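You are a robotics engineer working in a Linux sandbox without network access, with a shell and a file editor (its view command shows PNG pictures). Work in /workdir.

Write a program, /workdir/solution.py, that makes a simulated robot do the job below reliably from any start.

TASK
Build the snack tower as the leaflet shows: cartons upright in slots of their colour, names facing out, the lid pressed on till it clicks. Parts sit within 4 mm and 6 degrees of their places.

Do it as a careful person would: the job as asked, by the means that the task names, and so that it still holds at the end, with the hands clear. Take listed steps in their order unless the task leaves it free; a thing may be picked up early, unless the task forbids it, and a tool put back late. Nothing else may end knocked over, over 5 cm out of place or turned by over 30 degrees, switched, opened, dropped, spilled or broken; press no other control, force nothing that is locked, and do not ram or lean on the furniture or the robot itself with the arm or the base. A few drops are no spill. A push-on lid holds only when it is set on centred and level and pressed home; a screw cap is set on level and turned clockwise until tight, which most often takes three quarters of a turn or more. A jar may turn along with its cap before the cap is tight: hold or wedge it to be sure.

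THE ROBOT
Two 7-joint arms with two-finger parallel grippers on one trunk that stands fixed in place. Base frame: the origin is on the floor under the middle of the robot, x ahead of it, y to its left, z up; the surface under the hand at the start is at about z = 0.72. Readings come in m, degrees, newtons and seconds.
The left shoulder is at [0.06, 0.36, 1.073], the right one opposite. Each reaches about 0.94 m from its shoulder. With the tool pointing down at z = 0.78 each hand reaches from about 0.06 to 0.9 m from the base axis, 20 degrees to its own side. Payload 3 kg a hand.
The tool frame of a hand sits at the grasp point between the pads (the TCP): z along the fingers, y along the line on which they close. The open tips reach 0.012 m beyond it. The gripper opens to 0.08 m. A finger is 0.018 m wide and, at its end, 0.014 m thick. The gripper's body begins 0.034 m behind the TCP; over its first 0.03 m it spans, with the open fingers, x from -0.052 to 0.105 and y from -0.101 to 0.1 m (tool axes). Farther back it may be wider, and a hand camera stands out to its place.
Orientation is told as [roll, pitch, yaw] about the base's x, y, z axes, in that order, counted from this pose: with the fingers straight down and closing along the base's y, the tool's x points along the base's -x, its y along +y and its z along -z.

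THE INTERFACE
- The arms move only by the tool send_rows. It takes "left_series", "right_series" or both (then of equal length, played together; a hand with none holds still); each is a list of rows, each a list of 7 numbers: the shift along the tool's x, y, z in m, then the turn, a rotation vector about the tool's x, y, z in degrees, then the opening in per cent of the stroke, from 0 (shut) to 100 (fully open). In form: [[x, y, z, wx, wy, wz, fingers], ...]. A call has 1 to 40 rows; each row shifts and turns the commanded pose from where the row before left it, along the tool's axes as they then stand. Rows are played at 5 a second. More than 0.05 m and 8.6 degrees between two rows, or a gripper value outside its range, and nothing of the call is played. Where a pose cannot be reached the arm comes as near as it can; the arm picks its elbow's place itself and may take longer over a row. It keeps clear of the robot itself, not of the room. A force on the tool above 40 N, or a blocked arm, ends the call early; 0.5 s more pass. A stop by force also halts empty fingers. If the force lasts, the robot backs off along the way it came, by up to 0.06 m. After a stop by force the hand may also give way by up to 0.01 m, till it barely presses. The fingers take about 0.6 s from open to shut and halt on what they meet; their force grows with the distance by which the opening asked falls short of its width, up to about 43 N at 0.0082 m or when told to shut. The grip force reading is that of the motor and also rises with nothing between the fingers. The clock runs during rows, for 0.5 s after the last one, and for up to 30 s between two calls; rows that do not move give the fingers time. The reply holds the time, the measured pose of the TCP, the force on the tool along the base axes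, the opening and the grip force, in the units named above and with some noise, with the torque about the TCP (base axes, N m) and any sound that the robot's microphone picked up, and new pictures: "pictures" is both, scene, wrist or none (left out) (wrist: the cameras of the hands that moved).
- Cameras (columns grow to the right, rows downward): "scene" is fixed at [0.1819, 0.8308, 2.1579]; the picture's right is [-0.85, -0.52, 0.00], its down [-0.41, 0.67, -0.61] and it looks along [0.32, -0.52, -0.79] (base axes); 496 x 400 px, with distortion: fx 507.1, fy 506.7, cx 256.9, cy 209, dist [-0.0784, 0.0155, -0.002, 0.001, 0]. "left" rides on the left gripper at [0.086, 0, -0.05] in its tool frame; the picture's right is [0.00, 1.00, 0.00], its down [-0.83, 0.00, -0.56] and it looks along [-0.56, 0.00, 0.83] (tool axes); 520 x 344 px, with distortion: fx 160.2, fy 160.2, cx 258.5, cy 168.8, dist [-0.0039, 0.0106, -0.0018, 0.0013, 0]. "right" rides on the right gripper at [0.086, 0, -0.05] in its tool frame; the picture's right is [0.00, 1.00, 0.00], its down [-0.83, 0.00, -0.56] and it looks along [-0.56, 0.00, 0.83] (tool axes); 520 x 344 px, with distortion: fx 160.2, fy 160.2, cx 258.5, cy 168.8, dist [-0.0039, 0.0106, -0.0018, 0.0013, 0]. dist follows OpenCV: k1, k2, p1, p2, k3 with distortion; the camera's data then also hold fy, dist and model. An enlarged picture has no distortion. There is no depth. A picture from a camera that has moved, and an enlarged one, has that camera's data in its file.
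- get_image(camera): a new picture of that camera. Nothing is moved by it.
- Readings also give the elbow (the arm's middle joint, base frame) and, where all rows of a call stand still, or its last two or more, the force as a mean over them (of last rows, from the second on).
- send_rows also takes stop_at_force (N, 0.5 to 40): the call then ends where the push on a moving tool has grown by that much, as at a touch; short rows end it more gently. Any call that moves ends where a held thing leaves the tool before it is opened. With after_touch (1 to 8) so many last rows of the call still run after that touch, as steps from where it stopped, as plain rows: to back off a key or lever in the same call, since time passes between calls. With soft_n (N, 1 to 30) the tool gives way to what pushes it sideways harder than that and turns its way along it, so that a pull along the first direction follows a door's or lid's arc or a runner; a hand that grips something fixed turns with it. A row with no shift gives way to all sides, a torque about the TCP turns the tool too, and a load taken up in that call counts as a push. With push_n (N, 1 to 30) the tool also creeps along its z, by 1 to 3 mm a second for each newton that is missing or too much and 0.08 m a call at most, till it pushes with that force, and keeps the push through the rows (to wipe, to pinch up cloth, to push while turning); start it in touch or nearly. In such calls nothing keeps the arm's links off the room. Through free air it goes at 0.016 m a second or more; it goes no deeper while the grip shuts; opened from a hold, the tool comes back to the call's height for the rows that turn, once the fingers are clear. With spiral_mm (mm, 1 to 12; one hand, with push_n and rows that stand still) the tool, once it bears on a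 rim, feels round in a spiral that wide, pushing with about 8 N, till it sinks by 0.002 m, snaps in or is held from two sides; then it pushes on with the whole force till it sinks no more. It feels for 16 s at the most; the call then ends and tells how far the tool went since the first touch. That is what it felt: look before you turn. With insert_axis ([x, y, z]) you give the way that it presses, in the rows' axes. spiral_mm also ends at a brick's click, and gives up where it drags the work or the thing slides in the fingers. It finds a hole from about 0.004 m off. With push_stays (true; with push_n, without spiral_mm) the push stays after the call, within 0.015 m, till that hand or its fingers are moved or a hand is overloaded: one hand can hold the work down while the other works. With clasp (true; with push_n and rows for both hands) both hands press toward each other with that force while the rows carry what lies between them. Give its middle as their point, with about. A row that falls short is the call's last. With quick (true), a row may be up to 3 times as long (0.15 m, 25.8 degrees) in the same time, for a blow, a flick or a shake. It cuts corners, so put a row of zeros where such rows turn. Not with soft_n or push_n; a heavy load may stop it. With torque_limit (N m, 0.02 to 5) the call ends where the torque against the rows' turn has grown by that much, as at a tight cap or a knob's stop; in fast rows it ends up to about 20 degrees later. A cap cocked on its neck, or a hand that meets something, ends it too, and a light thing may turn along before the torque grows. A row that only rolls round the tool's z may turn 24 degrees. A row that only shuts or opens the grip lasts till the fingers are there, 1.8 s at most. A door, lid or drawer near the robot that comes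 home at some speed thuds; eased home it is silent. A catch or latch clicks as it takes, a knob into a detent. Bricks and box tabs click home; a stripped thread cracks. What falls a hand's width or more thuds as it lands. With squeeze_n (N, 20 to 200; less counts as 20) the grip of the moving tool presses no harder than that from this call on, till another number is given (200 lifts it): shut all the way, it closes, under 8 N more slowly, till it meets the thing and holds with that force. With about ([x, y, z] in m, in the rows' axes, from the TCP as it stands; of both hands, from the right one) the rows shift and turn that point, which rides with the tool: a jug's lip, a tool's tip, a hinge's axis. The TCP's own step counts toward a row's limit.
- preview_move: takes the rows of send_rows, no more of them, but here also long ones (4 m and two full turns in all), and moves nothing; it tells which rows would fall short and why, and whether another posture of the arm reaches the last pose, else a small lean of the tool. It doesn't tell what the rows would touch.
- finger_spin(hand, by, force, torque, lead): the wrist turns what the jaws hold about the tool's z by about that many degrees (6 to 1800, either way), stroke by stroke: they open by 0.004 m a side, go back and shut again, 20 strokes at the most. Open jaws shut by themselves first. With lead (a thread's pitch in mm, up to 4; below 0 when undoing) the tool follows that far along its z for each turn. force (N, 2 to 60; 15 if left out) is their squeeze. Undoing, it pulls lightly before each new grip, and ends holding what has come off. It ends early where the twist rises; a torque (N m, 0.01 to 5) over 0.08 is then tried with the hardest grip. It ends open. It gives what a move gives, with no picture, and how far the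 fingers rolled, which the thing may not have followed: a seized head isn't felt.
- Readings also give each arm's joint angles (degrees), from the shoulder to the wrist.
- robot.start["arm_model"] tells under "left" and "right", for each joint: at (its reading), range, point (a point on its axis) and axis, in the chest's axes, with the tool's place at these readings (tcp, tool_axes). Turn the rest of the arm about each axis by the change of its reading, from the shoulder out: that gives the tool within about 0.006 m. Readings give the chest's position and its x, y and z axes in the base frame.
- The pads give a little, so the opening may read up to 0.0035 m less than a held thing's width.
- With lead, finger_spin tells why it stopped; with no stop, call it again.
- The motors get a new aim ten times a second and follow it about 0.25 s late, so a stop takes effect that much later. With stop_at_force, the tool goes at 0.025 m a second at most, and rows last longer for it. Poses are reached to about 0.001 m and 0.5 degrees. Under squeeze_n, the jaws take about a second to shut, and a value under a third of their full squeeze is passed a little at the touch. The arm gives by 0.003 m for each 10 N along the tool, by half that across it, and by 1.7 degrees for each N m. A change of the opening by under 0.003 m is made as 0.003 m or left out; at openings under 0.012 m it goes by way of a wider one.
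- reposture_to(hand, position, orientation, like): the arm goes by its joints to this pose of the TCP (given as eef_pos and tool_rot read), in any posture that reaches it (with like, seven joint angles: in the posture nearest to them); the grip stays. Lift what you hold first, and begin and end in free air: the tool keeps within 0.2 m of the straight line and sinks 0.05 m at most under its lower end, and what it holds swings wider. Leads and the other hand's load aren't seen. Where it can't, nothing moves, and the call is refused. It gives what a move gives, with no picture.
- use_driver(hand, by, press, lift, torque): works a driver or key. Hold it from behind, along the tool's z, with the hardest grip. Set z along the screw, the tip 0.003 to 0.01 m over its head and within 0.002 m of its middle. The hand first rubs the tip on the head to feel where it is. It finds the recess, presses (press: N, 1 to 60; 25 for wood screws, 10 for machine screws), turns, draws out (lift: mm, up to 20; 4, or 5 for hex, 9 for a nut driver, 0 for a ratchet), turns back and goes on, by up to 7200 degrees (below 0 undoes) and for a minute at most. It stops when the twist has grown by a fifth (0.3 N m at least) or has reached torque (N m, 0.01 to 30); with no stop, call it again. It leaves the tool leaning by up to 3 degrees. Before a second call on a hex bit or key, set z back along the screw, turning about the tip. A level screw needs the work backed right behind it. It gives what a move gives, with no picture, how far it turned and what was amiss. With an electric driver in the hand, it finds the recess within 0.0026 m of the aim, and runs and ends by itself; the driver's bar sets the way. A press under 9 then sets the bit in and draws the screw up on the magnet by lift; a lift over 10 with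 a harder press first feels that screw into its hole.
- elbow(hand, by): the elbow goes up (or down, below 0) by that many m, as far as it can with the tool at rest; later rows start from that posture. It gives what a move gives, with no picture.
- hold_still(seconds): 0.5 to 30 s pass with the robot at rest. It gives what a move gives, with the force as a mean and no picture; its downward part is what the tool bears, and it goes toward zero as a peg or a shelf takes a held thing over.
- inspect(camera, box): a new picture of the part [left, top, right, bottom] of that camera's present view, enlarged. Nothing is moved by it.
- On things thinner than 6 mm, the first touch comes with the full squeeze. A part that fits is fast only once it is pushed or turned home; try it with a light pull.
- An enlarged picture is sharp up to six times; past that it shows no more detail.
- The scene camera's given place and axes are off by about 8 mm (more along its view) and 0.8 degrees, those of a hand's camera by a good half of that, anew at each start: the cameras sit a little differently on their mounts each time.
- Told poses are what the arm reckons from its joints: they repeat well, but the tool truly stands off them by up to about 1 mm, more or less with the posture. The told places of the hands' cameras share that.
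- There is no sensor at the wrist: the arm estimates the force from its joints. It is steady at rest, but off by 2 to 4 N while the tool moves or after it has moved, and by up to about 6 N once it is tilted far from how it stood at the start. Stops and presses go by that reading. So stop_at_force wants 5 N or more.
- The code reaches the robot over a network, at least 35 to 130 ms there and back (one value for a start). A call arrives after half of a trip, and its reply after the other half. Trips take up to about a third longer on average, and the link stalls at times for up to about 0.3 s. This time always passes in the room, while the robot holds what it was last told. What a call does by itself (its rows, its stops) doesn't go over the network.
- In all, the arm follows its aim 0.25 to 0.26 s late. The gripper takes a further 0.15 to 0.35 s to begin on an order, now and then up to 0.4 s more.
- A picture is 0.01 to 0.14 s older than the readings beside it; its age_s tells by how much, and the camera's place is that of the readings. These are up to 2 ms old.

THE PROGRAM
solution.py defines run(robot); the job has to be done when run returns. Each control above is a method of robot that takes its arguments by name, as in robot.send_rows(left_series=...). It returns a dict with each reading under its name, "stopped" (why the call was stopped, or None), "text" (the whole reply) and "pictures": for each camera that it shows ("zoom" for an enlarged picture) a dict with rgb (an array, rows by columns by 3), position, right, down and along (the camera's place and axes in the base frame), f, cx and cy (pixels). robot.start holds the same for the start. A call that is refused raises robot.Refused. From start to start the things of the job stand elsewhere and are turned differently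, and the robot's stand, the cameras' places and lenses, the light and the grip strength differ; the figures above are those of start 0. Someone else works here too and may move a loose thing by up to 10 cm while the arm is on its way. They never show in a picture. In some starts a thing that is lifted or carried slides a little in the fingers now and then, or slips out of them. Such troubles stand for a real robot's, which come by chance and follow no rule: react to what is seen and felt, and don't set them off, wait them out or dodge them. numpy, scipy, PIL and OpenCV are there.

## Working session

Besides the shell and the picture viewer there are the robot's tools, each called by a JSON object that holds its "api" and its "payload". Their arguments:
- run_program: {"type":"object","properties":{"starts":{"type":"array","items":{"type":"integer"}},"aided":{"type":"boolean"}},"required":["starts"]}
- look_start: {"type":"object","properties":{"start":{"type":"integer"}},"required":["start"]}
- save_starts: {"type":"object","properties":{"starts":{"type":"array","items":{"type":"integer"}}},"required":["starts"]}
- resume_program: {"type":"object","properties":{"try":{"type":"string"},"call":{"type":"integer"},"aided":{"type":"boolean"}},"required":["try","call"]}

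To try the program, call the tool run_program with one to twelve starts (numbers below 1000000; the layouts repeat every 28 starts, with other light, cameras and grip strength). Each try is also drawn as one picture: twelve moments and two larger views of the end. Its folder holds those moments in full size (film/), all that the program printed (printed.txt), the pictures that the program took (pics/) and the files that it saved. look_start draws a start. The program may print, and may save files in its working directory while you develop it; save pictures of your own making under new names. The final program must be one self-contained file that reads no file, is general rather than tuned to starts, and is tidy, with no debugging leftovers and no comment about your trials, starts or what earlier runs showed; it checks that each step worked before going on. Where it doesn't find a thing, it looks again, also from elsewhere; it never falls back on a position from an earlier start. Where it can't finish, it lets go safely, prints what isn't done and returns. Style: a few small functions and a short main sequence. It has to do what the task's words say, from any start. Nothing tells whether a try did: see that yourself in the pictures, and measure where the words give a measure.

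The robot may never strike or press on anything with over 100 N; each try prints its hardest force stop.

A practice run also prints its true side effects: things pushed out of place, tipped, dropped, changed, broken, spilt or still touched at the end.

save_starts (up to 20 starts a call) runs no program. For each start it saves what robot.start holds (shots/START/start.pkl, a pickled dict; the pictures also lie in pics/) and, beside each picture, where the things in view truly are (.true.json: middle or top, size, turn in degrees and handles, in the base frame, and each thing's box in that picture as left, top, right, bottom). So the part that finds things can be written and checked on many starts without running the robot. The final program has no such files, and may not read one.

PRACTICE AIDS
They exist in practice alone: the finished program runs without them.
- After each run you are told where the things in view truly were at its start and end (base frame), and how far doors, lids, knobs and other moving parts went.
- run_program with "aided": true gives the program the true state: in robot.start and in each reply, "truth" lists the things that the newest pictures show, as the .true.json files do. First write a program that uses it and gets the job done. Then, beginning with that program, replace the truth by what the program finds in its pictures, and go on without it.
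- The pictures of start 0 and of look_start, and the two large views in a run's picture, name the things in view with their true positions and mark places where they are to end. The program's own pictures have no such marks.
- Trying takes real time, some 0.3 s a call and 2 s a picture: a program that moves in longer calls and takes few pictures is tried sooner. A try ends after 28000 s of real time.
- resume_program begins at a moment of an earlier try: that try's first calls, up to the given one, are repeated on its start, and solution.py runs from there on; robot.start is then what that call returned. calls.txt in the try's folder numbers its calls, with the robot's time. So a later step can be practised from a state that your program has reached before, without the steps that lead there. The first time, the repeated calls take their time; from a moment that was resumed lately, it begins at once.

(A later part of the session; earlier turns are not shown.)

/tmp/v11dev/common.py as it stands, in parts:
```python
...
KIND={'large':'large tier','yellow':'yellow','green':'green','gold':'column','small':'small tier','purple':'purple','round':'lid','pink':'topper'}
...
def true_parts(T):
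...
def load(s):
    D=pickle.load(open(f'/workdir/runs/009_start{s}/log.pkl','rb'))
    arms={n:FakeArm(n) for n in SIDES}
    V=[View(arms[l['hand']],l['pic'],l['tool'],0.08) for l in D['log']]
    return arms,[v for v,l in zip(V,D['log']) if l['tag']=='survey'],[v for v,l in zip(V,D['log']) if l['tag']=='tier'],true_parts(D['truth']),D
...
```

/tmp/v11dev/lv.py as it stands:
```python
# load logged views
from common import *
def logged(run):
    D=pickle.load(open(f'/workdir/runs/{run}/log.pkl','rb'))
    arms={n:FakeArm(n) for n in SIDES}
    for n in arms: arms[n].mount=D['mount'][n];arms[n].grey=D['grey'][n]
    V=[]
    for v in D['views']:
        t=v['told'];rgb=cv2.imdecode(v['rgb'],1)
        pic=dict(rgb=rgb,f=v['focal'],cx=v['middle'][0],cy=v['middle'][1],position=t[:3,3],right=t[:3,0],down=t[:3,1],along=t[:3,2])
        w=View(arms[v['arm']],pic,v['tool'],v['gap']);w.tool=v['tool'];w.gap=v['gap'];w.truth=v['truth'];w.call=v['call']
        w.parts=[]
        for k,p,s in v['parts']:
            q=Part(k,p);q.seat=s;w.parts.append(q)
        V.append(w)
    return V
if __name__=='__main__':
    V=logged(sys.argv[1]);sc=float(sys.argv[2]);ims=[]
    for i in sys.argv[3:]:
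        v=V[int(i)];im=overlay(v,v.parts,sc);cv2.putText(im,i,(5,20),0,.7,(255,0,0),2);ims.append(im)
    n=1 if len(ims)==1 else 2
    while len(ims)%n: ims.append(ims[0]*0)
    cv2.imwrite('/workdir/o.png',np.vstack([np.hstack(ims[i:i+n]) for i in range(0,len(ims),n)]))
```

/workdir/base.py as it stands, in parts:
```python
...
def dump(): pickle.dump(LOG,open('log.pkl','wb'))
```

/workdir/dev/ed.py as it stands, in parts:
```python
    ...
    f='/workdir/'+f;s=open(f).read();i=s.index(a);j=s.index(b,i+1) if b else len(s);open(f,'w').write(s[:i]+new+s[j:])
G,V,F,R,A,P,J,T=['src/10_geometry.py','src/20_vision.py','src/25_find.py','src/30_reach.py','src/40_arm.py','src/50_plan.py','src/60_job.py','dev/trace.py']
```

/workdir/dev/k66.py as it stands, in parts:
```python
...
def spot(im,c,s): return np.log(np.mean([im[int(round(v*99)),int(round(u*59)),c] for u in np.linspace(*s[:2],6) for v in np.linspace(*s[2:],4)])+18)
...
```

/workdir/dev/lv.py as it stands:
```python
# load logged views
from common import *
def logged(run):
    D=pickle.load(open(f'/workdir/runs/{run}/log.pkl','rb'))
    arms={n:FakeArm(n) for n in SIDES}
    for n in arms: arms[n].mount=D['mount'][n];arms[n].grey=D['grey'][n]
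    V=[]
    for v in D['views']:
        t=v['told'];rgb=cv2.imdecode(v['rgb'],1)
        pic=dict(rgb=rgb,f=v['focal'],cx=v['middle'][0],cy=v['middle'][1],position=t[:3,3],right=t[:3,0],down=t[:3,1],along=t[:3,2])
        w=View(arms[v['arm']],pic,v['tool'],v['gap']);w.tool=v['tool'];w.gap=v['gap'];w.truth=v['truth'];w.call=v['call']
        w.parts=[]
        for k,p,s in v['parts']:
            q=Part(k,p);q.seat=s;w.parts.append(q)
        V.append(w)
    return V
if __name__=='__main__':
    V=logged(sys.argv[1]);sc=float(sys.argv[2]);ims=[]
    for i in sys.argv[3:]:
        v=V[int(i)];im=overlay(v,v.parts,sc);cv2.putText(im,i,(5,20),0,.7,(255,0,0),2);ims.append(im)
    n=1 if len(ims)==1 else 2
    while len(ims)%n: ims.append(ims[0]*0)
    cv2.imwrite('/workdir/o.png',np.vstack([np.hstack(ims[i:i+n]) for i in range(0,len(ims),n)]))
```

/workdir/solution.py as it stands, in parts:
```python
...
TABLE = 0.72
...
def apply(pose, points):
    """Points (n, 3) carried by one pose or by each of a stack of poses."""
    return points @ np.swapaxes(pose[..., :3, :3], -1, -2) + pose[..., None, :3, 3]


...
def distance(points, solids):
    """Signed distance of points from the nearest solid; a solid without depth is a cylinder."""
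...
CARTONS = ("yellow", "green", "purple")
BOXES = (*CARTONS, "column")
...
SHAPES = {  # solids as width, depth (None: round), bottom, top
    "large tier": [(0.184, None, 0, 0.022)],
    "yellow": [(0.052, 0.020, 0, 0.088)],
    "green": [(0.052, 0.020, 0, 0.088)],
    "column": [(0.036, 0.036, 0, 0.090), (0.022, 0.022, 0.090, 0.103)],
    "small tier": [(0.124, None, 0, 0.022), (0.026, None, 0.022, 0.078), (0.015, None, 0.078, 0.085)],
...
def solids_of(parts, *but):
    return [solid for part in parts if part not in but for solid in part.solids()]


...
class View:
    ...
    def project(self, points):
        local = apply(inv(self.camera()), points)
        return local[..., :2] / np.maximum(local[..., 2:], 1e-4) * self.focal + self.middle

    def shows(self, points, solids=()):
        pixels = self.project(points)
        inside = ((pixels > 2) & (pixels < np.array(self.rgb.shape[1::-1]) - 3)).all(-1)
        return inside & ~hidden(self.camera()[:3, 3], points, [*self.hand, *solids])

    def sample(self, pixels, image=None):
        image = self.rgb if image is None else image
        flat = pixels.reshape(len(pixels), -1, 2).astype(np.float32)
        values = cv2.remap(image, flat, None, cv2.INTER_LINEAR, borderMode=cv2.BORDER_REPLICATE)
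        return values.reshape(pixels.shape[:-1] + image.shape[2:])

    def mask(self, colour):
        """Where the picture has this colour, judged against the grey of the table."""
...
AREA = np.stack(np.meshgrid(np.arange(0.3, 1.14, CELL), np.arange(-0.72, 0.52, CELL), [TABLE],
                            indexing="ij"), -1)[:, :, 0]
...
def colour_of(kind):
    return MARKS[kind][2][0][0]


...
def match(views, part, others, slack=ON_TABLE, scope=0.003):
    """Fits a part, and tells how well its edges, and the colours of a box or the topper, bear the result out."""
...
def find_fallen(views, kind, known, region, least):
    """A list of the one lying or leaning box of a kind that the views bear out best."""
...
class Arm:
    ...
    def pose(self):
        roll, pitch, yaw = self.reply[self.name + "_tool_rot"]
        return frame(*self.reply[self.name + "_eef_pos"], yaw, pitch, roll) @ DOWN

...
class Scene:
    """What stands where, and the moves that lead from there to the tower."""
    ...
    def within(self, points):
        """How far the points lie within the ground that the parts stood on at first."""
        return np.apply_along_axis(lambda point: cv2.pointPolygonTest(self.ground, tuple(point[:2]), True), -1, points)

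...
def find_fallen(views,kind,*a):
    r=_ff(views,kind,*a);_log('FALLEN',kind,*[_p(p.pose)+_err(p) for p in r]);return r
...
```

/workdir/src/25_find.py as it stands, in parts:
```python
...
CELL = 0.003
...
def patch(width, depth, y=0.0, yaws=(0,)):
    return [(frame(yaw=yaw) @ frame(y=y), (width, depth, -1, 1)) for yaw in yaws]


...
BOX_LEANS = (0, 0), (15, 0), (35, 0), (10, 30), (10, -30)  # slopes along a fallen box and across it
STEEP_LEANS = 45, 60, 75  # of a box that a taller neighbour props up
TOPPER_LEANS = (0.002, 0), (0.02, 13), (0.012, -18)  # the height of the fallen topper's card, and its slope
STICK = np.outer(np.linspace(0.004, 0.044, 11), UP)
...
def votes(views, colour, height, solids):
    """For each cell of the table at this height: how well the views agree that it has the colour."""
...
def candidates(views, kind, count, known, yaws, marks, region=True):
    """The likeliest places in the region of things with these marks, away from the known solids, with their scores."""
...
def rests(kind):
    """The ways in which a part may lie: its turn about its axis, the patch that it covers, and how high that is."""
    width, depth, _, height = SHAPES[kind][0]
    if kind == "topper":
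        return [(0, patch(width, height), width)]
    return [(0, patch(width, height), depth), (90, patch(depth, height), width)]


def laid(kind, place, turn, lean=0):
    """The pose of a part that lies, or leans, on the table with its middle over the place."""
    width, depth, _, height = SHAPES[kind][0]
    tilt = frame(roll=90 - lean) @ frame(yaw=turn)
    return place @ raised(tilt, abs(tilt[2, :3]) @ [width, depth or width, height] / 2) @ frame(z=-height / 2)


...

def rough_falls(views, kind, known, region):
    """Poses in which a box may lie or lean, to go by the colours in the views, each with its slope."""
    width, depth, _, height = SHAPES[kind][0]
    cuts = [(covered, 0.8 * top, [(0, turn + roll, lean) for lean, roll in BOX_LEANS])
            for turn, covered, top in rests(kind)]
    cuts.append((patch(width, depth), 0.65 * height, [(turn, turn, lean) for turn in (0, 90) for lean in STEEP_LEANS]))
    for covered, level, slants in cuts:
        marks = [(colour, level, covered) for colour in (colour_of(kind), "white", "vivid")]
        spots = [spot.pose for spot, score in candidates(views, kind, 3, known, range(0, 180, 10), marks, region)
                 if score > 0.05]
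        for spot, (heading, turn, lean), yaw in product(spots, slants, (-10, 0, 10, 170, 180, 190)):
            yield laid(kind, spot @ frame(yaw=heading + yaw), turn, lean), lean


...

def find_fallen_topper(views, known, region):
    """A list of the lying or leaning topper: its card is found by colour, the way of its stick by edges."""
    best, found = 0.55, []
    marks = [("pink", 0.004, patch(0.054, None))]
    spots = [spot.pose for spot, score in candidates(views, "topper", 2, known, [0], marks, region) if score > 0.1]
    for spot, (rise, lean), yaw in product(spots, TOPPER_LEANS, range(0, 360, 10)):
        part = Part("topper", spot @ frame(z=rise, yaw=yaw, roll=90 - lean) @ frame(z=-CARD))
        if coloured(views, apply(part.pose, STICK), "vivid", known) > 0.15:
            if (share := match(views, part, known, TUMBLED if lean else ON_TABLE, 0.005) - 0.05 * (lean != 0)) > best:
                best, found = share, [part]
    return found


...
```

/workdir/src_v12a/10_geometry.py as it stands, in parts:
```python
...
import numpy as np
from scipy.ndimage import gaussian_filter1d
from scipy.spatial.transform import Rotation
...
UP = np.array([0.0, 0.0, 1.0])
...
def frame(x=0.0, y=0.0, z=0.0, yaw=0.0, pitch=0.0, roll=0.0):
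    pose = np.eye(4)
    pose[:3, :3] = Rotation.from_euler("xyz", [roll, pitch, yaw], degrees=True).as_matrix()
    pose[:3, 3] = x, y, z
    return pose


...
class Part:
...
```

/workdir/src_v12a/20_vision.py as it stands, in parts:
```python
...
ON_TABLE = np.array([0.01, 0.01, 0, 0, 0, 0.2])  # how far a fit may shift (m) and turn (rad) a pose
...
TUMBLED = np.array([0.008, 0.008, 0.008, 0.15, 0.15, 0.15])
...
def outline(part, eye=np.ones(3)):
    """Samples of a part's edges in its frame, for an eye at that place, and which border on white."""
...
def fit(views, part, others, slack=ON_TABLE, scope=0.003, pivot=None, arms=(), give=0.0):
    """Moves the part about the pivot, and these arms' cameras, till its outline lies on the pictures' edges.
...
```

{"api": "run_program", "payload": {"starts": [1,4,8,10,13,17,19,22], "aided": true}}

```text
start 1: the program ran to its end; ended at 247 s after 99 calls; force stops 0; side effects: none; picture: runs/073_start1/film.png
truly, at the start (base frame, m): large round tier middle [0.796, -0.02, 0.731], turned -90.0 degrees; yellow wafer carton middle [0.667, 0.19, 0.764], turned 92.0 degrees; green cracker carton middle [0.838, 0.265, 0.764], turned -73.0 degrees; yellow wafer carton middle [0.784, 0.208, 0.764], turned -120.0 degrees; green cracker carton middle [0.737, 0.132, 0.764], turned 175.0 degrees; yellow wafer carton middle [0.719, 0.256, 0.764], turned -145.0 degrees; green cracker carton middle [0.601, 0.002, 0.764], turned -66.0 degrees; gold square column middle [0.897, 0.137, 0.771], turned 105.0 degrees; small round tier middle [0.827, -0.316, 0.762], turned -85.0 degrees; purple sweet carton middle [0.673, -0.388, 0.755], turned 166.0 degrees; purple sweet carton middle [0.732, -0.173, 0.755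], turned 62.0 degrees; purple sweet carton middle [0.647, -0.084, 0.755], turned -34.0 degrees; purple sweet carton middle [0.599, -0.347, 0.755], turned -70.0 degrees; pink thank-you topper middle [0.676, -0.295, 0.78], turned -90.0 degrees; round lid with gold knob middle [0.629, -0.177, 0.738], turned -89.0 degrees; banknote on a skewer middle [0.652, -0.45, 0.849], turned -90.0 degrees
truly, at the end (base frame, m): large round tier middle [0.725, 0.003, 0.731], turned -127.0 degrees; yellow wafer carton middle [0.667, 0.19, 0.764], turned 92.0 degrees; green cracker carton middle [0.838, 0.265, 0.764], turned -73.0 degrees; yellow wafer carton middle [0.784, 0.208, 0.764], turned -120.0 degrees; green cracker carton middle [0.737, 0.132, 0.764], turned 175.0 degrees; yellow wafer carton middle [0.719, 0.256, 0.764], turned -145.0 degrees; green cracker carton middle [0.842, 0.137, 0.761], turned -90.0 degrees; gold square column middle [0.897, 0.137, 0.772], turned 104.0 degrees; small round tier middle [0.827, -0.316, 0.762], turned -85.0 degrees; purple sweet carton middle [0.673, -0.388, 0.755], turned 166.0 degrees; purple sweet carton middle [0.732, -0.173, 0.755], turned 62.0 degrees; purple sweet carton middle [0.647, -0.084, 0.755], turned -34.0 degrees; purple sweet carton middle [0.599, -0.347, 0.755], turned -70.0 degrees; pink thank-you topper middle [0.676, -0.295, 0.78], turned -90.0 degrees; round lid with gold knob middle [0.629, -0.177, 0.738], turned -89.0 degrees; banknote on a skewer middle [0.592, -0.495, 0.849], turned -90.0 degrees
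no staging green
no staging purple
[('green ', [0.842, 0.137, 0.761], 35)]
real 275s cpu 33s views 33

start 4: the program ran to its end; ended at 221 s after 95 calls; force stops 0; side effects: none; picture: runs/073_start4/film.png
truly, at the start (base frame, m): large round tier middle [0.708, -0.036, 0.731], turned -92.0 degrees; yellow wafer carton middle [0.602, 0.165, 0.764], turned 45.0 degrees; green cracker carton middle [0.481, -0.162, 0.764], turned -50.0 degrees; yellow wafer carton middle [0.492, 0.225, 0.764], turned 22.0 degrees; green cracker carton middle [0.587, 0.091, 0.764], turned 175.0 degrees; yellow wafer carton middle [0.478, 0.121, 0.764], turned 83.0 degrees; green cracker carton middle [0.759, 0.113, 0.764], turned 47.0 degrees; gold square column middle [0.561, 0.019, 0.771], turned 69.0 degrees; small round tier middle [0.728, -0.294, 0.762], turned -70.0 degrees; purple sweet carton middle [0.487, -0.087, 0.755], turned 100.0 degrees; purple sweet carton middle [0.669, -0.426, 0.755], turned -13.0 degrees; purple sweet carton middle [0.48, -0.325, 0.755], turned -119.0 degrees; purple sweet carton middle [0.614, -0.299, 0.755], turned -76.0 degrees; pink thank-you topper middle [0.576, -0.346, 0.78], turned -90.0 degrees; round lid with gold knob middle [0.578, -0.205, 0.738], turned -91.0 degrees; banknote on a skewer middle [0.552, -0.5, 0.849], turned -90.0 degrees
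truly, at the end (base frame, m): large round tier middle [0.708, -0.036, 0.731], turned -92.0 degrees; yellow wafer carton middle [0.602, 0.165, 0.764], turned 45.0 degrees; green cracker carton middle [0.481, -0.162, 0.764], turned -50.0 degrees; yellow wafer carton middle [0.551, -0.028, 0.763], turned -15.0 degrees; green cracker carton middle [0.587, 0.091, 0.764], turned 175.0 degrees; yellow wafer carton middle [0.478, 0.121, 0.764], turned 83.0 degrees; green cracker carton middle [0.493, 0.028, 0.769], turned -7.0 degrees; gold square column middle [0.561, 0.019, 0.772], turned 70.0 degrees; small round tier middle [0.728, -0.294, 0.762], turned -70.0 degrees; purple sweet carton middle [0.487, -0.087, 0.755], turned 100.0 degrees; purple sweet carton middle [0.669, -0.426, 0.755], turned -13.0 degrees; purple sweet carton middle [0.48, -0.325, 0.755], turned -119.0 degrees; purple sweet carton middle [0.614, -0.299, 0.755], turned -76.0 degrees; pink thank-you topper middle [0.576, -0.346, 0.78], turned -90.0 degrees; round lid with gold knob middle [0.578, -0.205, 0.738], turned -91.0 degrees; banknote on a skewer middle [0.492, -0.545, 0.849], turned -90.0 degrees
no ends purple
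[('yellow', [0.551, -0.028, 0.763], 27), ('green ', [0.493, 0.028, 0.769], 46)]
real 240s cpu 26s views 32

start 8: the program ran to its end; ended at 107 s after 39 calls; force stops 0; side effects: none; picture: runs/073_start8/film.png
truly, at the start (base frame, m): large round tier middle [0.798, -0.102, 0.731], turned -92.0 degrees; yellow wafer carton middle [0.568, -0.304, 0.764], turned 129.0 degrees; green cracker carton middle [0.589, -0.115, 0.764], turned -40.0 degrees; yellow wafer carton middle [0.578, 0.049, 0.764], turned 115.0 degrees; green cracker carton middle [0.66, 0.049, 0.764], turned -32.0 degrees; yellow wafer carton middle [0.718, 0.168, 0.764], turned -51.0 degrees; green cracker carton middle [0.853, 0.119, 0.764], turned 106.0 degrees; gold square column middle [0.768, 0.043, 0.771], turned -136.0 degrees; small round tier middle [0.826, -0.373, 0.762], turned -90.0 degrees; purple sweet carton middle [0.578, 0.117, 0.755], turned -101.0 degrees; purple sweet carton middle [0.584, -0.38, 0.755], turned 116.0 degrees; purple sweet carton middle [0.695, -0.505, 0.755], turned -18.0 degrees; purple sweet carton middle [0.721, -0.391, 0.755], turned -161.0 degrees; pink thank-you topper middle [0.676, -0.395, 0.78], turned -90.0 degrees; round lid with gold knob middle [0.686, -0.286, 0.738], turned -99.0 degrees; banknote on a skewer middle [0.652, -0.55, 0.849], turned -90.0 degrees
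truly, at the end (base frame, m): large round tier middle [0.74, -0.128, 0.731], turned -88.0 degrees; yellow wafer carton middle [0.568, -0.304, 0.764], turned 129.0 degrees; green cracker carton middle [0.589, -0.115, 0.764], turned -40.0 degrees; yellow wafer carton middle [0.578, 0.049, 0.764], turned 115.0 degrees; green cracker carton middle [0.66, 0.049, 0.764], turned -32.0 degrees; yellow wafer carton middle [0.718, 0.168, 0.764], turned -51.0 degrees; green cracker carton middle [0.853, 0.119, 0.764], turned 106.0 degrees; gold square column middle [0.768, 0.043, 0.771], turned -136.0 degrees; small round tier middle [0.826, -0.373, 0.762], turned -90.0 degrees; purple sweet carton middle [0.578, 0.117, 0.755], turned -101.0 degrees; purple sweet carton middle [0.584, -0.38, 0.755], turned 116.0 degrees; purple sweet carton middle [0.695, -0.505, 0.755], turned -18.0 degrees; purple sweet carton middle [0.721, -0.391, 0.755], turned -161.0 degrees; pink thank-you topper middle [0.676, -0.395, 0.78], turned -90.0 degrees; round lid with gold knob middle [0.686, -0.286, 0.738], turned -99.0 degrees; snack tower leaflet middle [1.035, -0.178, 0.853], turned -86.0 degrees
lf.slide_tier(move)
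    ~~~~~~~~~~~~~~~^^^^^^
  File "solution.py", line 1681, in g
    try: return f(self,*a,**k)
                ~^^^^^^^^^^^^^
  File "solution.py", line 1372, in slide_tier
    arm, tier = self.reach_for(move), move.part
                ~~~~~~~~~~~~~~^^^^^^
  File "solution.py", line 1364, in reach_for
    arm = self.come_over(move)
  File "solution.py", line 1357, in come_over
    self.doubt(part)
    ~~~~~~~~~~^^^^^^
  File "solution.py", line 1301, in doubt
    raise Surprise(f"the {part.kind} is not where it was")
<run_path>.Surprise: the large tier is not where it was

real 127s cpu 24s views 17

start 10: the program ran to its end; ended at 280 s after 105 calls; force stops 0; side effects: st cracker3 on the floor; picture: runs/073_start10/film.png
truly, at the start (base frame, m): large round tier middle [0.752, -0.079, 0.731], turned -9.0 degrees; yellow wafer carton middle [0.587, 0.007, 0.764], turned 144.0 degrees; green cracker carton middle [0.722, 0.179, 0.764], turned -90.0 degrees; yellow wafer carton middle [0.791, 0.112, 0.764], turned -163.0 degrees; green cracker carton middle [0.516, -0.212, 0.764], turned -112.0 degrees; yellow wafer carton middle [0.58, 0.139, 0.764], turned -52.0 degrees; green cracker carton middle [0.529, -0.124, 0.764], turned 140.0 degrees; gold square column middle [0.52, -0.018, 0.771], turned 146.0 degrees; small round tier middle [0.773, -0.368, 0.762], turned -16.0 degrees; purple sweet carton middle [0.603, -0.145, 0.755], turned -1.0 degrees; purple sweet carton middle [0.598, -0.087, 0.755], turned 157.0 degrees; purple sweet carton middle [0.507, -0.292, 0.755], turned -131.0 degrees; purple sweet carton middle [0.533, -0.395, 0.755], turned -10.0 degrees; pink thank-you topper middle [0.626, -0.395, 0.78], turned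 -90.0 degrees; round lid with gold knob middle [0.622, -0.263, 0.738], turned -89.0 degrees; banknote on a skewer middle [0.602, -0.55, 0.849], turned -90.0 degrees
truly, at the end (base frame, m): large round tier middle [0.752, -0.079, 0.731], turned -9.0 degrees; yellow wafer carton middle [0.54, 0.049, 0.769], turned -106.0 degrees; green cracker carton middle [0.491, -0.077, 0.77], turned 63.0 degrees; yellow wafer carton middle [0.791, 0.112, 0.764], turned -163.0 degrees; green cracker carton middle [0.516, -0.212, 0.764], turned -112.0 degrees; yellow wafer carton middle [0.58, 0.139, 0.764], turned -52.0 degrees; green cracker carton middle [0.426, -0.225, 0.01], turned -177.0 degrees; gold square column middle [0.52, -0.018, 0.771], turned 147.0 degrees; small round tier middle [0.773, -0.368, 0.762], turned -16.0 degrees; purple sweet carton middle [0.603, -0.145, 0.755], turned -1.0 degrees; purple sweet carton middle [0.598, -0.087, 0.755], turned 157.0 degrees; purple sweet carton middle [0.507, -0.292, 0.755], turned -131.0 degrees; purple sweet carton middle [0.533, -0.395, 0.755], turned -10.0 degrees; pink thank-you topper middle [0.626, -0.395, 0.78], turned -90.0 degrees; round lid with gold knob middle [0.622, -0.263, 0.738], turned -89.0 degrees; banknote on a skewer middle [0.542, -0.595, 0.849], turned -90.0 degrees
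[('yellow', [0.54, 0.049, 0.769], 45), ('green ', [0.491, -0.077, 0.77], 38), ('green ', [0.426, -0.225, 0.01], 90)]
real 296s cpu 32s views 33

start 13: the program ran to its end; ended at 230 s after 97 calls; force stops 0; side effects: none; picture: runs/073_start13/film.png
truly, at the start (base frame, m): large round tier middle [0.737, -0.011, 0.731], turned -89.0 degrees; yellow wafer carton middle [0.728, 0.243, 0.764], turned -16.0 degrees; green cracker carton middle [0.514, -0.036, 0.764], turned 140.0 degrees; yellow wafer carton middle [0.513, 0.167, 0.764], turned -37.0 degrees; green cracker carton middle [0.856, 0.143, 0.764], turned -13.0 degrees; yellow wafer carton middle [0.679, 0.113, 0.764], turned -178.0 degrees; green cracker carton middle [0.587, 0.176, 0.764], turned 105.0 degrees; gold square column middle [0.734, 0.177, 0.771], turned 158.0 degrees; small round tier middle [0.804, -0.326, 0.762], turned -89.0 degrees; purple sweet carton middle [0.652, -0.176, 0.755], turned 172.0 degrees; purple sweet carton middle [0.588, 0.018, 0.755], turned 174.0 degrees; purple sweet carton middle [0.658, -0.253, 0.755], turned 89.0 degrees; purple sweet carton middle [0.712, -0.244, 0.755], turned 100.0 degrees; pink thank-you topper middle [0.626, -0.295, 0.78], turned -90.0 degrees; round lid with gold knob middle [0.556, -0.141, 0.738], turned -93.0 degrees; banknote on a skewer middle [0.602, -0.45, 0.849], turned -90.0 degrees
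truly, at the end (base frame, m): large round tier middle [0.737, -0.011, 0.731], turned -89.0 degrees; yellow wafer carton middle [0.728, 0.243, 0.764], turned -16.0 degrees; green cracker carton middle [0.787, 0.172, 0.762], turned 85.0 degrees; yellow wafer carton middle [0.513, 0.167, 0.764], turned -37.0 degrees; green cracker carton middle [0.856, 0.143, 0.764], turned -13.0 degrees; yellow wafer carton middle [0.679, 0.113, 0.764], turned -178.0 degrees; green cracker carton middle [0.666, 0.188, 0.769], turned 170.0 degrees; gold square column middle [0.735, 0.177, 0.772], turned 159.0 degrees; small round tier middle [0.804, -0.326, 0.762], turned -89.0 degrees; purple sweet carton middle [0.652, -0.176, 0.755], turned 172.0 degrees; purple sweet carton middle [0.588, 0.018, 0.755], turned 174.0 degrees; purple sweet carton middle [0.658, -0.253, 0.755], turned 89.0 degrees; purple sweet carton middle [0.712, -0.244, 0.755], turned 100.0 degrees; pink thank-you topper middle [0.626, -0.295, 0.78], turned -90.0 degrees; round lid with gold knob middle [0.556, -0.141, 0.738], turned -93.0 degrees; banknote on a skewer middle [0.542, -0.495, 0.849], turned -90.0 degrees
no staging purple
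[('green ', [0.787, 0.172, 0.762], 31), ('green ', [0.666, 0.188, 0.769], 45)]
real 265s cpu 30s views 32

start 17: the program ran to its end; ended at 248 s after 96 calls; force stops 0; side effects: none; picture: runs/073_start17/film.png
truly, at the start (base frame, m): large round tier middle [0.73, -0.118, 0.731], turned -91.0 degrees; yellow wafer carton middle [0.545, -0.159, 0.764], turned -11.0 degrees; green cracker carton middle [0.506, 0.149, 0.764], turned -103.0 degrees; yellow wafer carton middle [0.858, 0.08, 0.764], turned 64.0 degrees; green cracker carton middle [0.55, 0.051, 0.764], turned -147.0 degrees; yellow wafer carton middle [0.757, 0.056, 0.764], turned 161.0 degrees; green cracker carton middle [0.637, 0.159, 0.764], turned -34.0 degrees; gold square column middle [0.618, 0.068, 0.771], turned -23.0 degrees; small round tier middle [0.782, -0.393, 0.762], turned -179.0 degrees; purple sweet carton middle [0.632, 0.001, 0.755], turned 168.0 degrees; purple sweet carton middle [0.518, -0.083, 0.755], turned -22.0 degrees; purple sweet carton middle [0.8, -0.286, 0.755], turned -107.0 degrees; purple sweet carton middle [0.581, -0.451, 0.755], turned 159.0 degrees; pink thank-you topper middle [0.626, -0.395, 0.78], turned -90.0 degrees; round lid with gold knob middle [0.644, -0.282, 0.738], turned -97.0 degrees; banknote on a skewer middle [0.602, -0.55, 0.849], turned -90.0 degrees
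truly, at the end (base frame, m): large round tier middle [0.73, -0.118, 0.731], turned -91.0 degrees; yellow wafer carton middle [0.545, -0.159, 0.764], turned -11.0 degrees; green cracker carton middle [0.634, 0.115, 0.762], turned -22.0 degrees; yellow wafer carton middle [0.858, 0.08, 0.764], turned 64.0 degrees; green cracker carton middle [0.55, 0.051, 0.764], turned -147.0 degrees; yellow wafer carton middle [0.757, 0.056, 0.764], turned 161.0 degrees; green cracker carton middle [0.682, 0.05, 0.77], turned 164.0 degrees; gold square column middle [0.618, 0.068, 0.772], turned -22.0 degrees; small round tier middle [0.782, -0.393, 0.762], turned -179.0 degrees; purple sweet carton middle [0.632, 0.001, 0.755], turned 168.0 degrees; purple sweet carton middle [0.518, -0.083, 0.755], turned -22.0 degrees; purple sweet carton middle [0.8, -0.286, 0.755], turned -107.0 degrees; purple sweet carton middle [0.581, -0.451, 0.755], turned 159.0 degrees; pink thank-you topper middle [0.626, -0.395, 0.78], turned -90.0 degrees; round lid with gold knob middle [0.644, -0.282, 0.738], turned -97.0 degrees; banknote on a skewer middle [0.542, -0.595, 0.849], turned -90.0 degrees
no staging purple
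[('green ', [0.634, 0.115, 0.762], 33), ('green ', [0.682, 0.05, 0.77], 41)]
real 276s cpu 31s views 32

start 19: the program ran to its end; ended at 348 s after 165 calls; force stops 0; side effects: none; picture: runs/073_start19/film.png
truly, at the start (base frame, m): large round tier middle [0.751, -0.134, 0.731], turned -93.0 degrees; yellow wafer carton middle [0.654, 0.044, 0.764], turned 77.0 degrees; green cracker carton middle [0.634, 0.132, 0.764], turned -36.0 degrees; yellow wafer carton middle [0.728, 0.179, 0.764], turned 150.0 degrees; green cracker carton middle [0.561, 0.084, 0.764], turned -5.0 degrees; yellow wafer carton middle [0.742, 0.107, 0.764], turned 146.0 degrees; green cracker carton middle [0.702, 0.016, 0.764], turned 82.0 degrees; gold square column middle [0.839, 0.029, 0.771], turned -88.0 degrees; small round tier middle [0.773, -0.428, 0.762], turned 175.0 degrees; purple sweet carton middle [0.537, -0.138, 0.755], turned -170.0 degrees; purple sweet carton middle [0.665, -0.411, 0.755], turned 105.0 degrees; purple sweet carton middle [0.507, -0.392, 0.755], turned -66.0 degrees; purple sweet carton middle [0.582, -0.474, 0.755], turned -25.0 degrees; pink thank-you topper middle [0.626, -0.395, 0.78], turned -90.0 degrees; round lid with gold knob middle [0.55, -0.267, 0.738], turned 162.0 degrees; banknote on a skewer middle [0.602, -0.55, 0.849], turned -90.0 degrees
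truly, at the end (base frame, m): large round tier middle [0.751, -0.134, 0.731], turned -93.0 degrees; yellow wafer carton middle [0.79, -0.191, 0.77], turned 27.0 degrees; green cracker carton middle [0.634, 0.132, 0.764], turned -36.0 degrees; yellow wafer carton middle [0.694, -0.132, 0.77], turned -93.0 degrees; green cracker carton middle [0.686, -0.057, 0.77], turned -83.0 degrees; yellow wafer carton middle [0.795, -0.08, 0.77], turned 147.0 degrees; green cracker carton middle [0.636, -0.122, 0.769], turned -9.0 degrees; gold square column middle [0.839, 0.029, 0.771], turned -88.0 degrees; small round tier middle [0.773, -0.428, 0.762], turned 175.0 degrees; purple sweet carton middle [0.537, -0.138, 0.755], turned -170.0 degrees; purple sweet carton middle [0.804, -0.227, 0.752], turned 23.0 degrees; purple sweet carton middle [0.507, -0.392, 0.755], turned -66.0 degrees; purple sweet carton middle [0.582, -0.474, 0.755], turned -25.0 degrees; pink thank-you topper middle [0.626, -0.395, 0.78], turned -90.0 degrees; round lid with gold knob middle [0.55, -0.267, 0.738], turned 162.0 degrees; banknote on a skewer middle [0.542, -0.595, 0.849], turned -90.0 degrees
[('green ', [0.686, -0.057, 0.77], 41), ('green ', [0.636, -0.122, 0.769], 45), ('purple', [0.804, -0.227, 0.752], 38)]
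real 361s cpu 27s views 45

start 22: the program ran to its end; ended at 249 s after 106 calls; force stops 0; side effects: none; picture: runs/073_start22/film.png
truly, at the start (base frame, m): large round tier middle [0.696, 0.03, 0.731], turned -90.0 degrees; yellow wafer carton middle [0.47, -0.061, 0.764], turned 114.0 degrees; green cracker carton middle [0.498, 0.153, 0.764], turned 75.0 degrees; yellow wafer carton middle [0.684, 0.171, 0.764], turned 170.0 degrees; green cracker carton middle [0.532, 0.008, 0.764], turned -31.0 degrees; yellow wafer carton middle [0.683, 0.282, 0.764], turned -114.0 degrees; green cracker carton middle [0.435, 0.076, 0.764], turned -65.0 degrees; gold square column middle [0.538, 0.216, 0.771], turned 84.0 degrees; small round tier middle [0.725, -0.238, 0.762], turned -95.0 degrees; purple sweet carton middle [0.455, -0.219, 0.755], turned 153.0 degrees; purple sweet carton middle [0.712, -0.14, 0.755], turned -16.0 degrees; purple sweet carton middle [0.555, 0.071, 0.755], turned -119.0 degrees; purple sweet carton middle [0.459, -0.282, 0.755], turned -71.0 degrees; pink thank-you topper middle [0.576, -0.246, 0.78], turned -90.0 degrees; round lid with gold knob middle [0.575, -0.12, 0.738], turned -90.0 degrees; banknote on a skewer middle [0.552, -0.4, 0.849], turned -90.0 degrees
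truly, at the end (base frame, m): large round tier middle [0.696, 0.03, 0.731], turned -90.0 degrees; yellow wafer carton middle [0.47, -0.061, 0.764], turned 114.0 degrees; green cracker carton middle [0.498, 0.153, 0.764], turned 75.0 degrees; yellow wafer carton middle [0.684, 0.171, 0.764], turned 170.0 degrees; green cracker carton middle [0.584, 0.203, 0.764], turned 76.0 degrees; yellow wafer carton middle [0.683, 0.282, 0.764], turned -114.0 degrees; green cracker carton middle [0.472, 0.239, 0.768], turned 162.0 degrees; gold square column middle [0.538, 0.216, 0.771], turned 83.0 degrees; small round tier middle [0.725, -0.238, 0.762], turned -95.0 degrees; purple sweet carton middle [0.541, 0.255, 0.755], turned 174.0 degrees; purple sweet carton middle [0.712, -0.14, 0.755], turned -16.0 degrees; purple sweet carton middle [0.555, 0.071, 0.755], turned -119.0 degrees; purple sweet carton middle [0.459, -0.282, 0.755], turned -71.0 degrees; pink thank-you topper middle [0.576, -0.246, 0.78], turned -90.0 degrees; round lid with gold knob middle [0.575, -0.12, 0.738], turned -90.0 degrees; banknote on a skewer middle [0.492, -0.445, 0.849], turned -90.0 degrees
[('green ', [0.584, 0.203, 0.764], 25), ('green ', [0.472, 0.239, 0.768], 49), ('purple', [0.541, 0.255, 0.755], 23)]
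real 264s cpu 29s views 33
```

```bash
cd /workdir && cp final_v11.py solution.py; cd dev; cat > r15.py <<'EOF'
from lv import *
OLD=[('067_start23',83),('022_start0',21),('022_start12',21),('022_start3',21),('022_start10',21),('026_start59',32),('032_start64',15),('032_start67',42),('067_start21',77)]
STEEP=[('073_start%d'%s,-16) for s in(1,4,10,13,17,19,22)]
def case(run,i0,n=8):
    V=logged(run);W=V[i0:][:n];T={}
    for v in W:
        for t in v.truth:
            if t['name'].split()[0] in KIND and t['centre'][2]>.7: T[t['name'],tuple(np.round(t['centre'],2))]=t
    T=list(T.values());down=[t for t in T if (t.get('tilt') or 0)>5]
    first=[v for v in V if v.parts][0].parts
    parts=true_parts([t for t in T if t not in down])+[p for p in W[-1].parts if p.kind in('rack','leaflet','stand')]
    for p,t in zip(parts,[t for t in T if t not in down]):
        if p.kind in CARTONS: p.pose[2,3]=t['foot_top_z'][0]
    return W,parts,[t for t in sorted(down,key=lambda t:-t['size'][1]) if KIND[t['name'].split()[0]] in BOXES],Scene(first).within(AREA)>-.14
def judge(p,down):
    c=apply(p.pose,np.array([[0,0,SHAPES[p.kind][-1][3]/2]]))[0]
    u=min([t for t in down if KIND[t['name'].split()[0]]==p.kind],key=lambda t:np.linalg.norm(c-t['centre']))
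    tilt=np.degrees(np.arccos(abs(p.pose[2,2])));ut=min(u['tilt'],180-u['tilt'])
    return np.linalg.norm(c-u['centre'])*1000,tilt,ut
def check(run,i0,n=8):
    W,parts,down,R=case(run,i0,n)
    for t in down:
        k=KIND[t['name'].split()[0]];t0=time.time();K=solids_of(parts);F=find_fallen(W,k,K,R,.65);parts+=F
        s='%s %s z%.3f tilt %s %.0fs'%(run,k,t['centre'][2],t['tilt'],time.time()-t0)
        for p in F:
            e,a,b=judge(p,down);s+=' err %.0f tilt %.0f/%s share %.2f %s'%(e,a,b,match(W,copy(p),K),'ok' if e<4 and abs(a-b)<5 else 'WRONG')
        print(s+' NONE'*(not F),flush=True)
if __name__=='__main__':
    for c in eval(sys.argv[1]): check(*c)
EOF
cat > vol.py <<'EOF'
from r15 import *
from scipy.ndimage import map_coordinates
def volume(views,kind,known,spot,mode):
    ax=np.arange(-.088,.089,.004);G=np.stack(np.meshgrid(ax,ax,np.arange(0,.11,.004),indexing='ij'),-1)+spot
    near=[s for s in known if np.linalg.norm(s[0][:2,3]-spot[:2])<.25]
    P=G.reshape(len(ax)**2,-1,3);yes,count=0,.6
    for v in views:
        seen=v.shows(P,near);u=v.project(P)
        m=np.stack([v.sample(u,v.mask(c)) for c in(colour_of(kind),'white','vivid')]+[v.sample(u,np.maximum(v.mask(c),v.mask('white'))) for c in(colour_of(kind),'vivid')])
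        yes,count=yes+seen*m,count+seen
    return (yes/count).reshape(5,*G.shape[:3]).astype(np.float16),count.reshape(G.shape[:3]).astype(np.float16),distance(G,near).astype(np.float16)
if __name__=='__main__':
    out=[]
    for c in eval(sys.argv[1]):
        W,parts,down,R=case(*c);K=solids_of(parts)
        for t in down:
            k=KIND[t['name'].split()[0]];t0=time.time();spot=np.r_[t['centre'][:2],TABLE]
            out.append((c[0],k,t,volume(W,k,K,spot,0)));print(c,k,time.time()-t0,flush=True)
    pickle.dump(out,open('vols.pkl','wb'))
EOF
export OMP_NUM_THREADS=1; nohup python3 r15.py "STEEP+OLD[:1]" > r15a.txt 2>&1 &
python3 vol.py "STEEP+OLD" | tail -3; cat r15a.txt
```

```text
('032_start64', 15) purple 0.6752963066101074
('032_start67', 42) yellow 1.7004196643829346
('067_start21', 77) green 2.0114853382110596
```

```bash
cd /workdir/dev; cat > vol2.py <<'EOF'
from r15 import *
D=pickle.load(open('vols.pkl','rb'))
@cache
def hyp(kind):
    w,d,_,h=SHAPES[kind][0]
    O=[(y,t,l) for y in range(0,360,15) for t in range(0,180,30) for l in range(0,81,10) if l or y<180]
    poses=np.array([laid(kind,frame(yaw=y),t,l) for y,t,l in O])
    g=np.array(list(product(np.linspace(-1,1,4),(-1,1),np.linspace(-1,1,6))));half=np.array([w,d,h])/2;mid=np.array([0,0,h/2])
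    inner=g*(half-.003)+mid
    g2=np.array([q for q in product(np.linspace(-1,1,5),(-1,0,1),np.linspace(-1,1,7)) if (np.abs(q)==1).sum()==1]);outer=g2*(half+.008)+mid
    return np.array(O),poses,apply(poses,inner),apply(poses,outer)
S=np.array(list(product(range(-5,6),repeat=2)))
def look(V,P):
    I=np.rint(P/.004).astype(int)+[22,22,0];I[...,2]=I[...,2].clip(0,27)
    V=np.pad(V.astype(np.float32),((8,8),(8,8),(0,0)));f=np.ravel_multi_index(tuple(np.moveaxis(I+[8,8,0],-1,0)),V.shape);o=(S[:,0]*V.shape[1]+S[:,1])*V.shape[2]
    return np.stack([V.ravel()[f+k].mean(-1) for k in o])
for run,k,t,(Y,C,G) in D:
    O,poses,inner,outer=hyp(k);Y=Y.astype(np.float32);s=''
    zc=apply(poses,np.array([[0,0,SHAPES[k][0][3]/2]]))[:,0,2]+TABLE
    ut=min(t['tilt'],180-t['tilt'])
    good=(np.hypot(*S.T)[:,None]*.004<(.0125 if k=='column' else .009))&(abs(zc-t['centre'][2])<.007)&(abs(90-O[:,2]-ut)<12)
    for V in(Y[0]**2,Y[3]**2,Y[4]**2,Y[3]**4,Y[4]**4,(Y[0]**2+Y[1]**2+Y[2]**2)):
        V=V*(G>0)
        a,b=look(V,inner),look(V,outer)
        for wt in(.5,1):
            sc=a-wt*b;best=sc.argmax(0);order=np.argsort(-sc.max(0));g=good[best,np.arange(len(O))][order]
            s+='%5d'%(g.argmax() if g.any() else 999)
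        s+=' |'
    print('%-12s %-7s %3d'%(run,k,t['tilt']),s,flush=True)
EOF
OMP_NUM_THREADS=1 python3 vol2.py; cat r15a.txt
```

```text
073_start1   green    35     2    6 |    0    0 |    0    1 |    0    0 |    0    0 |    0    0 |
073_start4   yellow   27     0    0 |    0    0 |    0    1 |    0    0 |    0    0 |    0    0 |
073_start4   green    46     0    0 |    0    0 |    0    0 |    0    0 |    0    0 |    0    1 |
073_start10  yellow   45     0    0 |    0    0 |    0    0 |    0    0 |    0    0 |    0    0 |
073_start10  green    38     0    0 |    0    0 |    0    0 |    0    0 |    0    0 |    0    0 |
073_start13  green    31     3   10 |    3   10 |    0    0 |   11   20 |    0    0 |    0    0 |
073_start13  green    45     0    0 |    0    0 |    1    0 |    0    0 |    1    1 |    0    0 |
073_start17  green    33     2    2 |    2    2 |    4    3 |    2    3 |   16    7 |    1    1 |
073_start17  green    41     0    0 |    0    0 |    0    0 |    0    0 |    0    0 |    0    0 |
073_start19  green    41     2    0 |    2    2 |    8    1 |    1    1 |    8    7 |    2    2 |
073_start19  green    45     0    0 |    0    0 |    0    0 |    0    0 |    0    0 |    0    0 |
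073_start19  purple   38     0    0 |    0    0 |    0    0 |    1    0 |    0    0 |    2    2 |
073_start22  green    25     0    0 |    0    0 |    0    0 |    0    0 |    0    0 |    0    0 |
073_start22  green    49     0    1 |    0    0 |    1    6 |    0    0 |    3    2 |    1    3 |
073_start22  purple   23     4    3 |    4    3 |  329   33 |   10   12 |  999  256 |   36   16 |
067_start23  yellow   41     1   12 |    0    8 |    1   44 |    0    2 |    0    6 |    2   41 |
022_start0   column   90     0    0 |    0    0 |    0    0 |    0    0 |    0    0 |    0    0 |
022_start0   green    53     0    1 |    0    0 |    0    1 |    0    0 |    7   10 |    0    1 |
022_start0   purple   90   695  637 |  468  435 |    2    6 |  195  180 |    2    2 |   29   58 |
022_start12  column   90   999  999 |  999  999 |  999  999 |  999  999 |  999  999 |  999  999 |
022_start12  yellow   90     0    1 |    0    0 |    0   30 |    0    0 |    0   21 |    0    6 |
022_start12  green    81     5   10 |    1    2 |    0    0 |    1    1 |    0    0 |    0    0 |
022_start12  purple   90   168  277 |   40   68 |  999   41 |   11   16 |  999   41 |   35   81 |
022_start12  purple   90     2   31 |    1    3 |    1    2 |    1    3 |    1    3 |    1    1 |
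022_start12  purple   90     0    5 |    0    3 |    6   13 |    2    3 |   36   27 |    3    3 |
022_start3   column   90     0    0 |    0    0 |    0    0 |    0    0 |    0    0 |    0    0 |
022_start3   green    90     1    8 |    0    0 |    0    0 |    0    3 |    0    4 |    0    2 |
022_start3   yellow   90     0    4 |    0    2 |    0    0 |    0    2 |    0    0 |    0    4 |
022_start3   purple   90     4    5 |   20   11 |   16   10 |   26   28 |   26   20 |    3    3 |
022_start3   purple   90    33   41 |    1    3 |    0    3 |    1    4 |    0    3 |    0    0 |
022_start10  yellow   90     0   21 |    0   20 |    1  111 |    0   13 |    0   74 |    0   30 |
026_start59  green    90    96  220 |   17   32 |   26   25 |  200   48 |  170   39 |   48   75 |
026_start59  green    81     2   11 |    0    0 |    0    0 |    0    0 |    0    0 |    1    1 |
032_start64  green    75    11   14 |   11   13 |   11   12 |   10   12 |    6    3 |    5    5 |
032_start64  purple   90    27   34 |  106  235 |  146  302 |   47  144 |  142  323 |  162  186 |
032_start67  yellow   81     0    1 |    0    2 |    0    6 |    0    0 |    0    3 |    0    2 |
067_start21  green    77    18   22 |   81   89 |    4    0 |   40   32 |    0    1 |    5   15 |
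```

```bash
cd /workdir; cat dev/r15a.txt; pkill -f r15.py; python3 - <<'EOF'
p='src/25_find.py';s=open(p).read()
old=s[s.index('def rough_falls(views'):s.index('def find_fallen_topper')]
new='''def lying_poses(views, kind, known, region):
    """Rough poses of a box that lies flat, or nearly so, where the views show colour close over the table."""
    for turn, covered, top in rests(kind):
        marks = [(colour, 0.8 * top, covered) for colour in (colour_of(kind), "white", "vivid")]
        spots = [spot.pose for spot, score in candidates(views, kind, 3, known, range(0, 180, 10), marks, region)
                 if score > 0.05]
        for spot, (lean, roll), yaw in product(spots, BOX_LEANS, (-10, 0, 10, 170, 180, 190)):
            yield laid(kind, spot @ frame(yaw=yaw), turn + roll, lean)


def propped_poses(views, kind, known, region):
    """Rough poses of a steeply leaning box: those that best fill the space where the views agree on its colour."""
    width, depth, _, height = SHAPES[kind][0]
    filled = np.stack([votes(views, colour_of(kind), 3 * CELL * level, known) for level in range(13)], -1)
    slants = np.array([laid(kind, frame(yaw=yaw), turn, lean)
                       for yaw, turn, lean in product(range(0, 360, 15), range(0, 180, 30), range(20, 81, 10))])
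    faces = np.array(list(product(np.linspace(-0.5, 0.5, 4), (-0.5, 0.5), np.linspace(-0.5, 0.5, 6))))
    shells = np.array([apply(slants, faces * (np.array([width, depth, height]) + more) + height / 2 * UP)
                       for more in (-0.006, 0.016)])
    marks = [(colour_of(kind), level * height, patch(0.7 * width, None)) for level in (0.4, 0.55)]
    for spot, _ in candidates(views, kind, 3, known, [0], marks, region):
        places = np.array([spot.pose @ frame(x, y) for x, y in product(np.arange(-5, 6) * 0.005, repeat=2)])
        scores = np.array([[1, -0.5] @ map_coordinates(
            filled, np.moveaxis((shells + place[:3, 3] - AREA[0, 0]) / [CELL, CELL, 3 * CELL], -1, 0), order=1
        ).mean(-1) for place in places])
        yield from (places[scores.argmax(0)] @ slants)[np.argsort(-scores.max(0))[:12]]


def find_fallen(views, kind, known, region, least):
    """A list of the one lying or leaning box of a kind that the views bear out best."""
    best, found = least, []
    for pose in [*lying_poses(views, kind, known, region), *propped_poses(views, kind, known, region)]:
        part, leans = Part(kind, pose), pose[2, 2] > 0.1
        rim, slack = outline(part)[0][:, 0], TUMBLED if leans else ON_TABLE
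        if fit(views, part, known, slack, 0.01, frame(*apply(pose, rim).mean(0))) > 0.75 * best:
            share = match(views, part, known, slack) - 0.05 * leans
            if share > best and part.pose[2, 2] < 0.99 and apply(part.pose, rim)[:, 2].min() > TABLE - 0.004:
                best, found = share, [part]
    return found


'''
s=s.replace(old,new).replace('''STEEP_LEANS = 45, 60, 75  # of a box that a taller neighbour props up
''','')
open(p,'w').write(s)
p='src/10_geometry.py';s=open(p).read()
s=s.replace('import gaussian_filter1d','import gaussian_filter1d, map_coordinates');open(p,'w').write(s)
EOF
cd dev; cat > r16.py <<'EOF'
import r15,common
from r15 import *
common.lying_poses=lambda *a:[]
for c in eval(sys.argv[1]):
    W,parts,down,R=case(*c)
    for t in down:
        if t['tilt']>78: continue
        k=KIND[t['name'].split()[0]];t0=time.time();K=solids_of(parts);F=find_fallen(W,k,K,R,.6);parts+=F
        s='%s %s z%.3f tilt %s %.0fs'%(c[0],k,t['centre'][2],t['tilt'],time.time()-t0)
        for p in F:
            e,a,b=judge(p,down);s+=' err %.0f tilt %.0f/%s share %.2f %s'%(e,a,b,match(W,copy(p),K),'ok' if e<4 and abs(a-b)<5 else 'WRONG')
        print(s+' NONE'*(not F),flush=True)
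EOF
export OMP_NUM_THREADS=1; python3 r16.py "STEEP[:5]" > r16a.txt & python3 r16.py "STEEP[5:]+OLD" > r16b.txt; wait; cat r16a.txt r16b.txt
```

```text
073_start1 green z0.761 tilt 35 24s err 1 tilt 35/35 share 0.92 ok
073_start4 yellow z0.763 tilt 27 20s err 1 tilt 27/27 share 0.95 ok
073_start4 green z0.769 tilt 46 24s err 1 tilt 47/46 share 0.92 ok
073_start10 yellow z0.769 tilt 45 23s err 0 tilt 44/45 share 0.85 ok
073_start10 green z0.770 tilt 38 24s err 2 tilt 39/38 share 0.86 ok
073_start13 green z0.762 tilt 31 20s err 2 tilt 44/45 share 0.90 ok
073_start13 green z0.769 tilt 45 18s err 2 tilt 44/45 share 0.90 ok
073_start17 green z0.762 tilt 33 20s err 2 tilt 41/41 share 0.86 ok
073_start17 green z0.770 tilt 41 21s err 1 tilt 32/33 share 0.87 ok
073_start19 green z0.770 tilt 41 22s err 1 tilt 41/41 share 0.95 ok
073_start19 green z0.769 tilt 45 20s err 1 tilt 41/41 share 0.95 ok
073_start19 purple z0.752 tilt 38 21s err 6 tilt 48/38 share 0.81 WRONG
073_start22 green z0.764 tilt 25 25s err 3 tilt 50/49 share 0.84 ok
073_start22 green z0.768 tilt 49 23s err 4 tilt 46/49 share 0.81 ok
073_start22 purple z0.755 tilt 23 21s err 11 tilt 28/23 share 0.78 WRONG
067_start23 yellow z0.768 tilt 41 19s err 0 tilt 41/41 share 0.92 ok
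022_start0 green z0.753 tilt 53 18s err 1 tilt 52/53 share 0.88 ok
032_start64 green z0.756 tilt 75 21s err 1 tilt 75/75 share 0.85 ok
067_start21 green z0.755 tilt 77 18s err 2 tilt 78/77 share 0.83 ok
```

```bash
cd /workdir; python3 - <<'EOF'
p='src/25_find.py';s=open(p).read()
old=s[s.index('def find_fallen(views'):s.index('def find_fallen_topper')]
new='''def find_fallen(views, kind, known, region, least):
    """A list of the one lying or leaning box of a kind that the views bear out best."""
    best, found, middle = least, [], frame(z=SHAPES[kind][0][3] / 2)
    for pose in [*lying_poses(views, kind, known, region), *propped_poses(views, kind, known, region)]:
        part, leans = Part(kind, pose), pose[2, 2] > 0.1
        slack = TUMBLED if leans else ON_TABLE
        if fit(views, part, known, slack, 0.01, frame(*(pose @ middle)[:3, 3])) > 0.75 * best:
            share = match(views, part, known, slack) - 0.05 * leans
            sunk = apply(part.pose, outline(part)[0])[..., 2].min() < TABLE - 0.004
            if share > best and part.pose[2, 2] < 0.99 and not sunk and distance((part.pose @ middle)[:3, 3], known) > 0:
                best, found = share, [part]
    return found


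'''
s=s.replace(old,new)
open(p,'w').write(s)
EOF
awk 'length>120{print FILENAME": "FNR}' src/*.py
cd dev; export OMP_NUM_THREADS=1; setsid nohup python3 r15.py "STEEP+OLD[:1]+OLD[-3:]" > r15a.txt 2>&1 & cd /workdir/dev; OMP_NUM_THREADS=1 setsid nohup python3 r15.py "OLD[1:-3]" > r15b.txt 2>&1 &
cd /workdir; python3 dev/mklean.py 1
```

```text
src/25_find.py: 187
1713 solution.py
```

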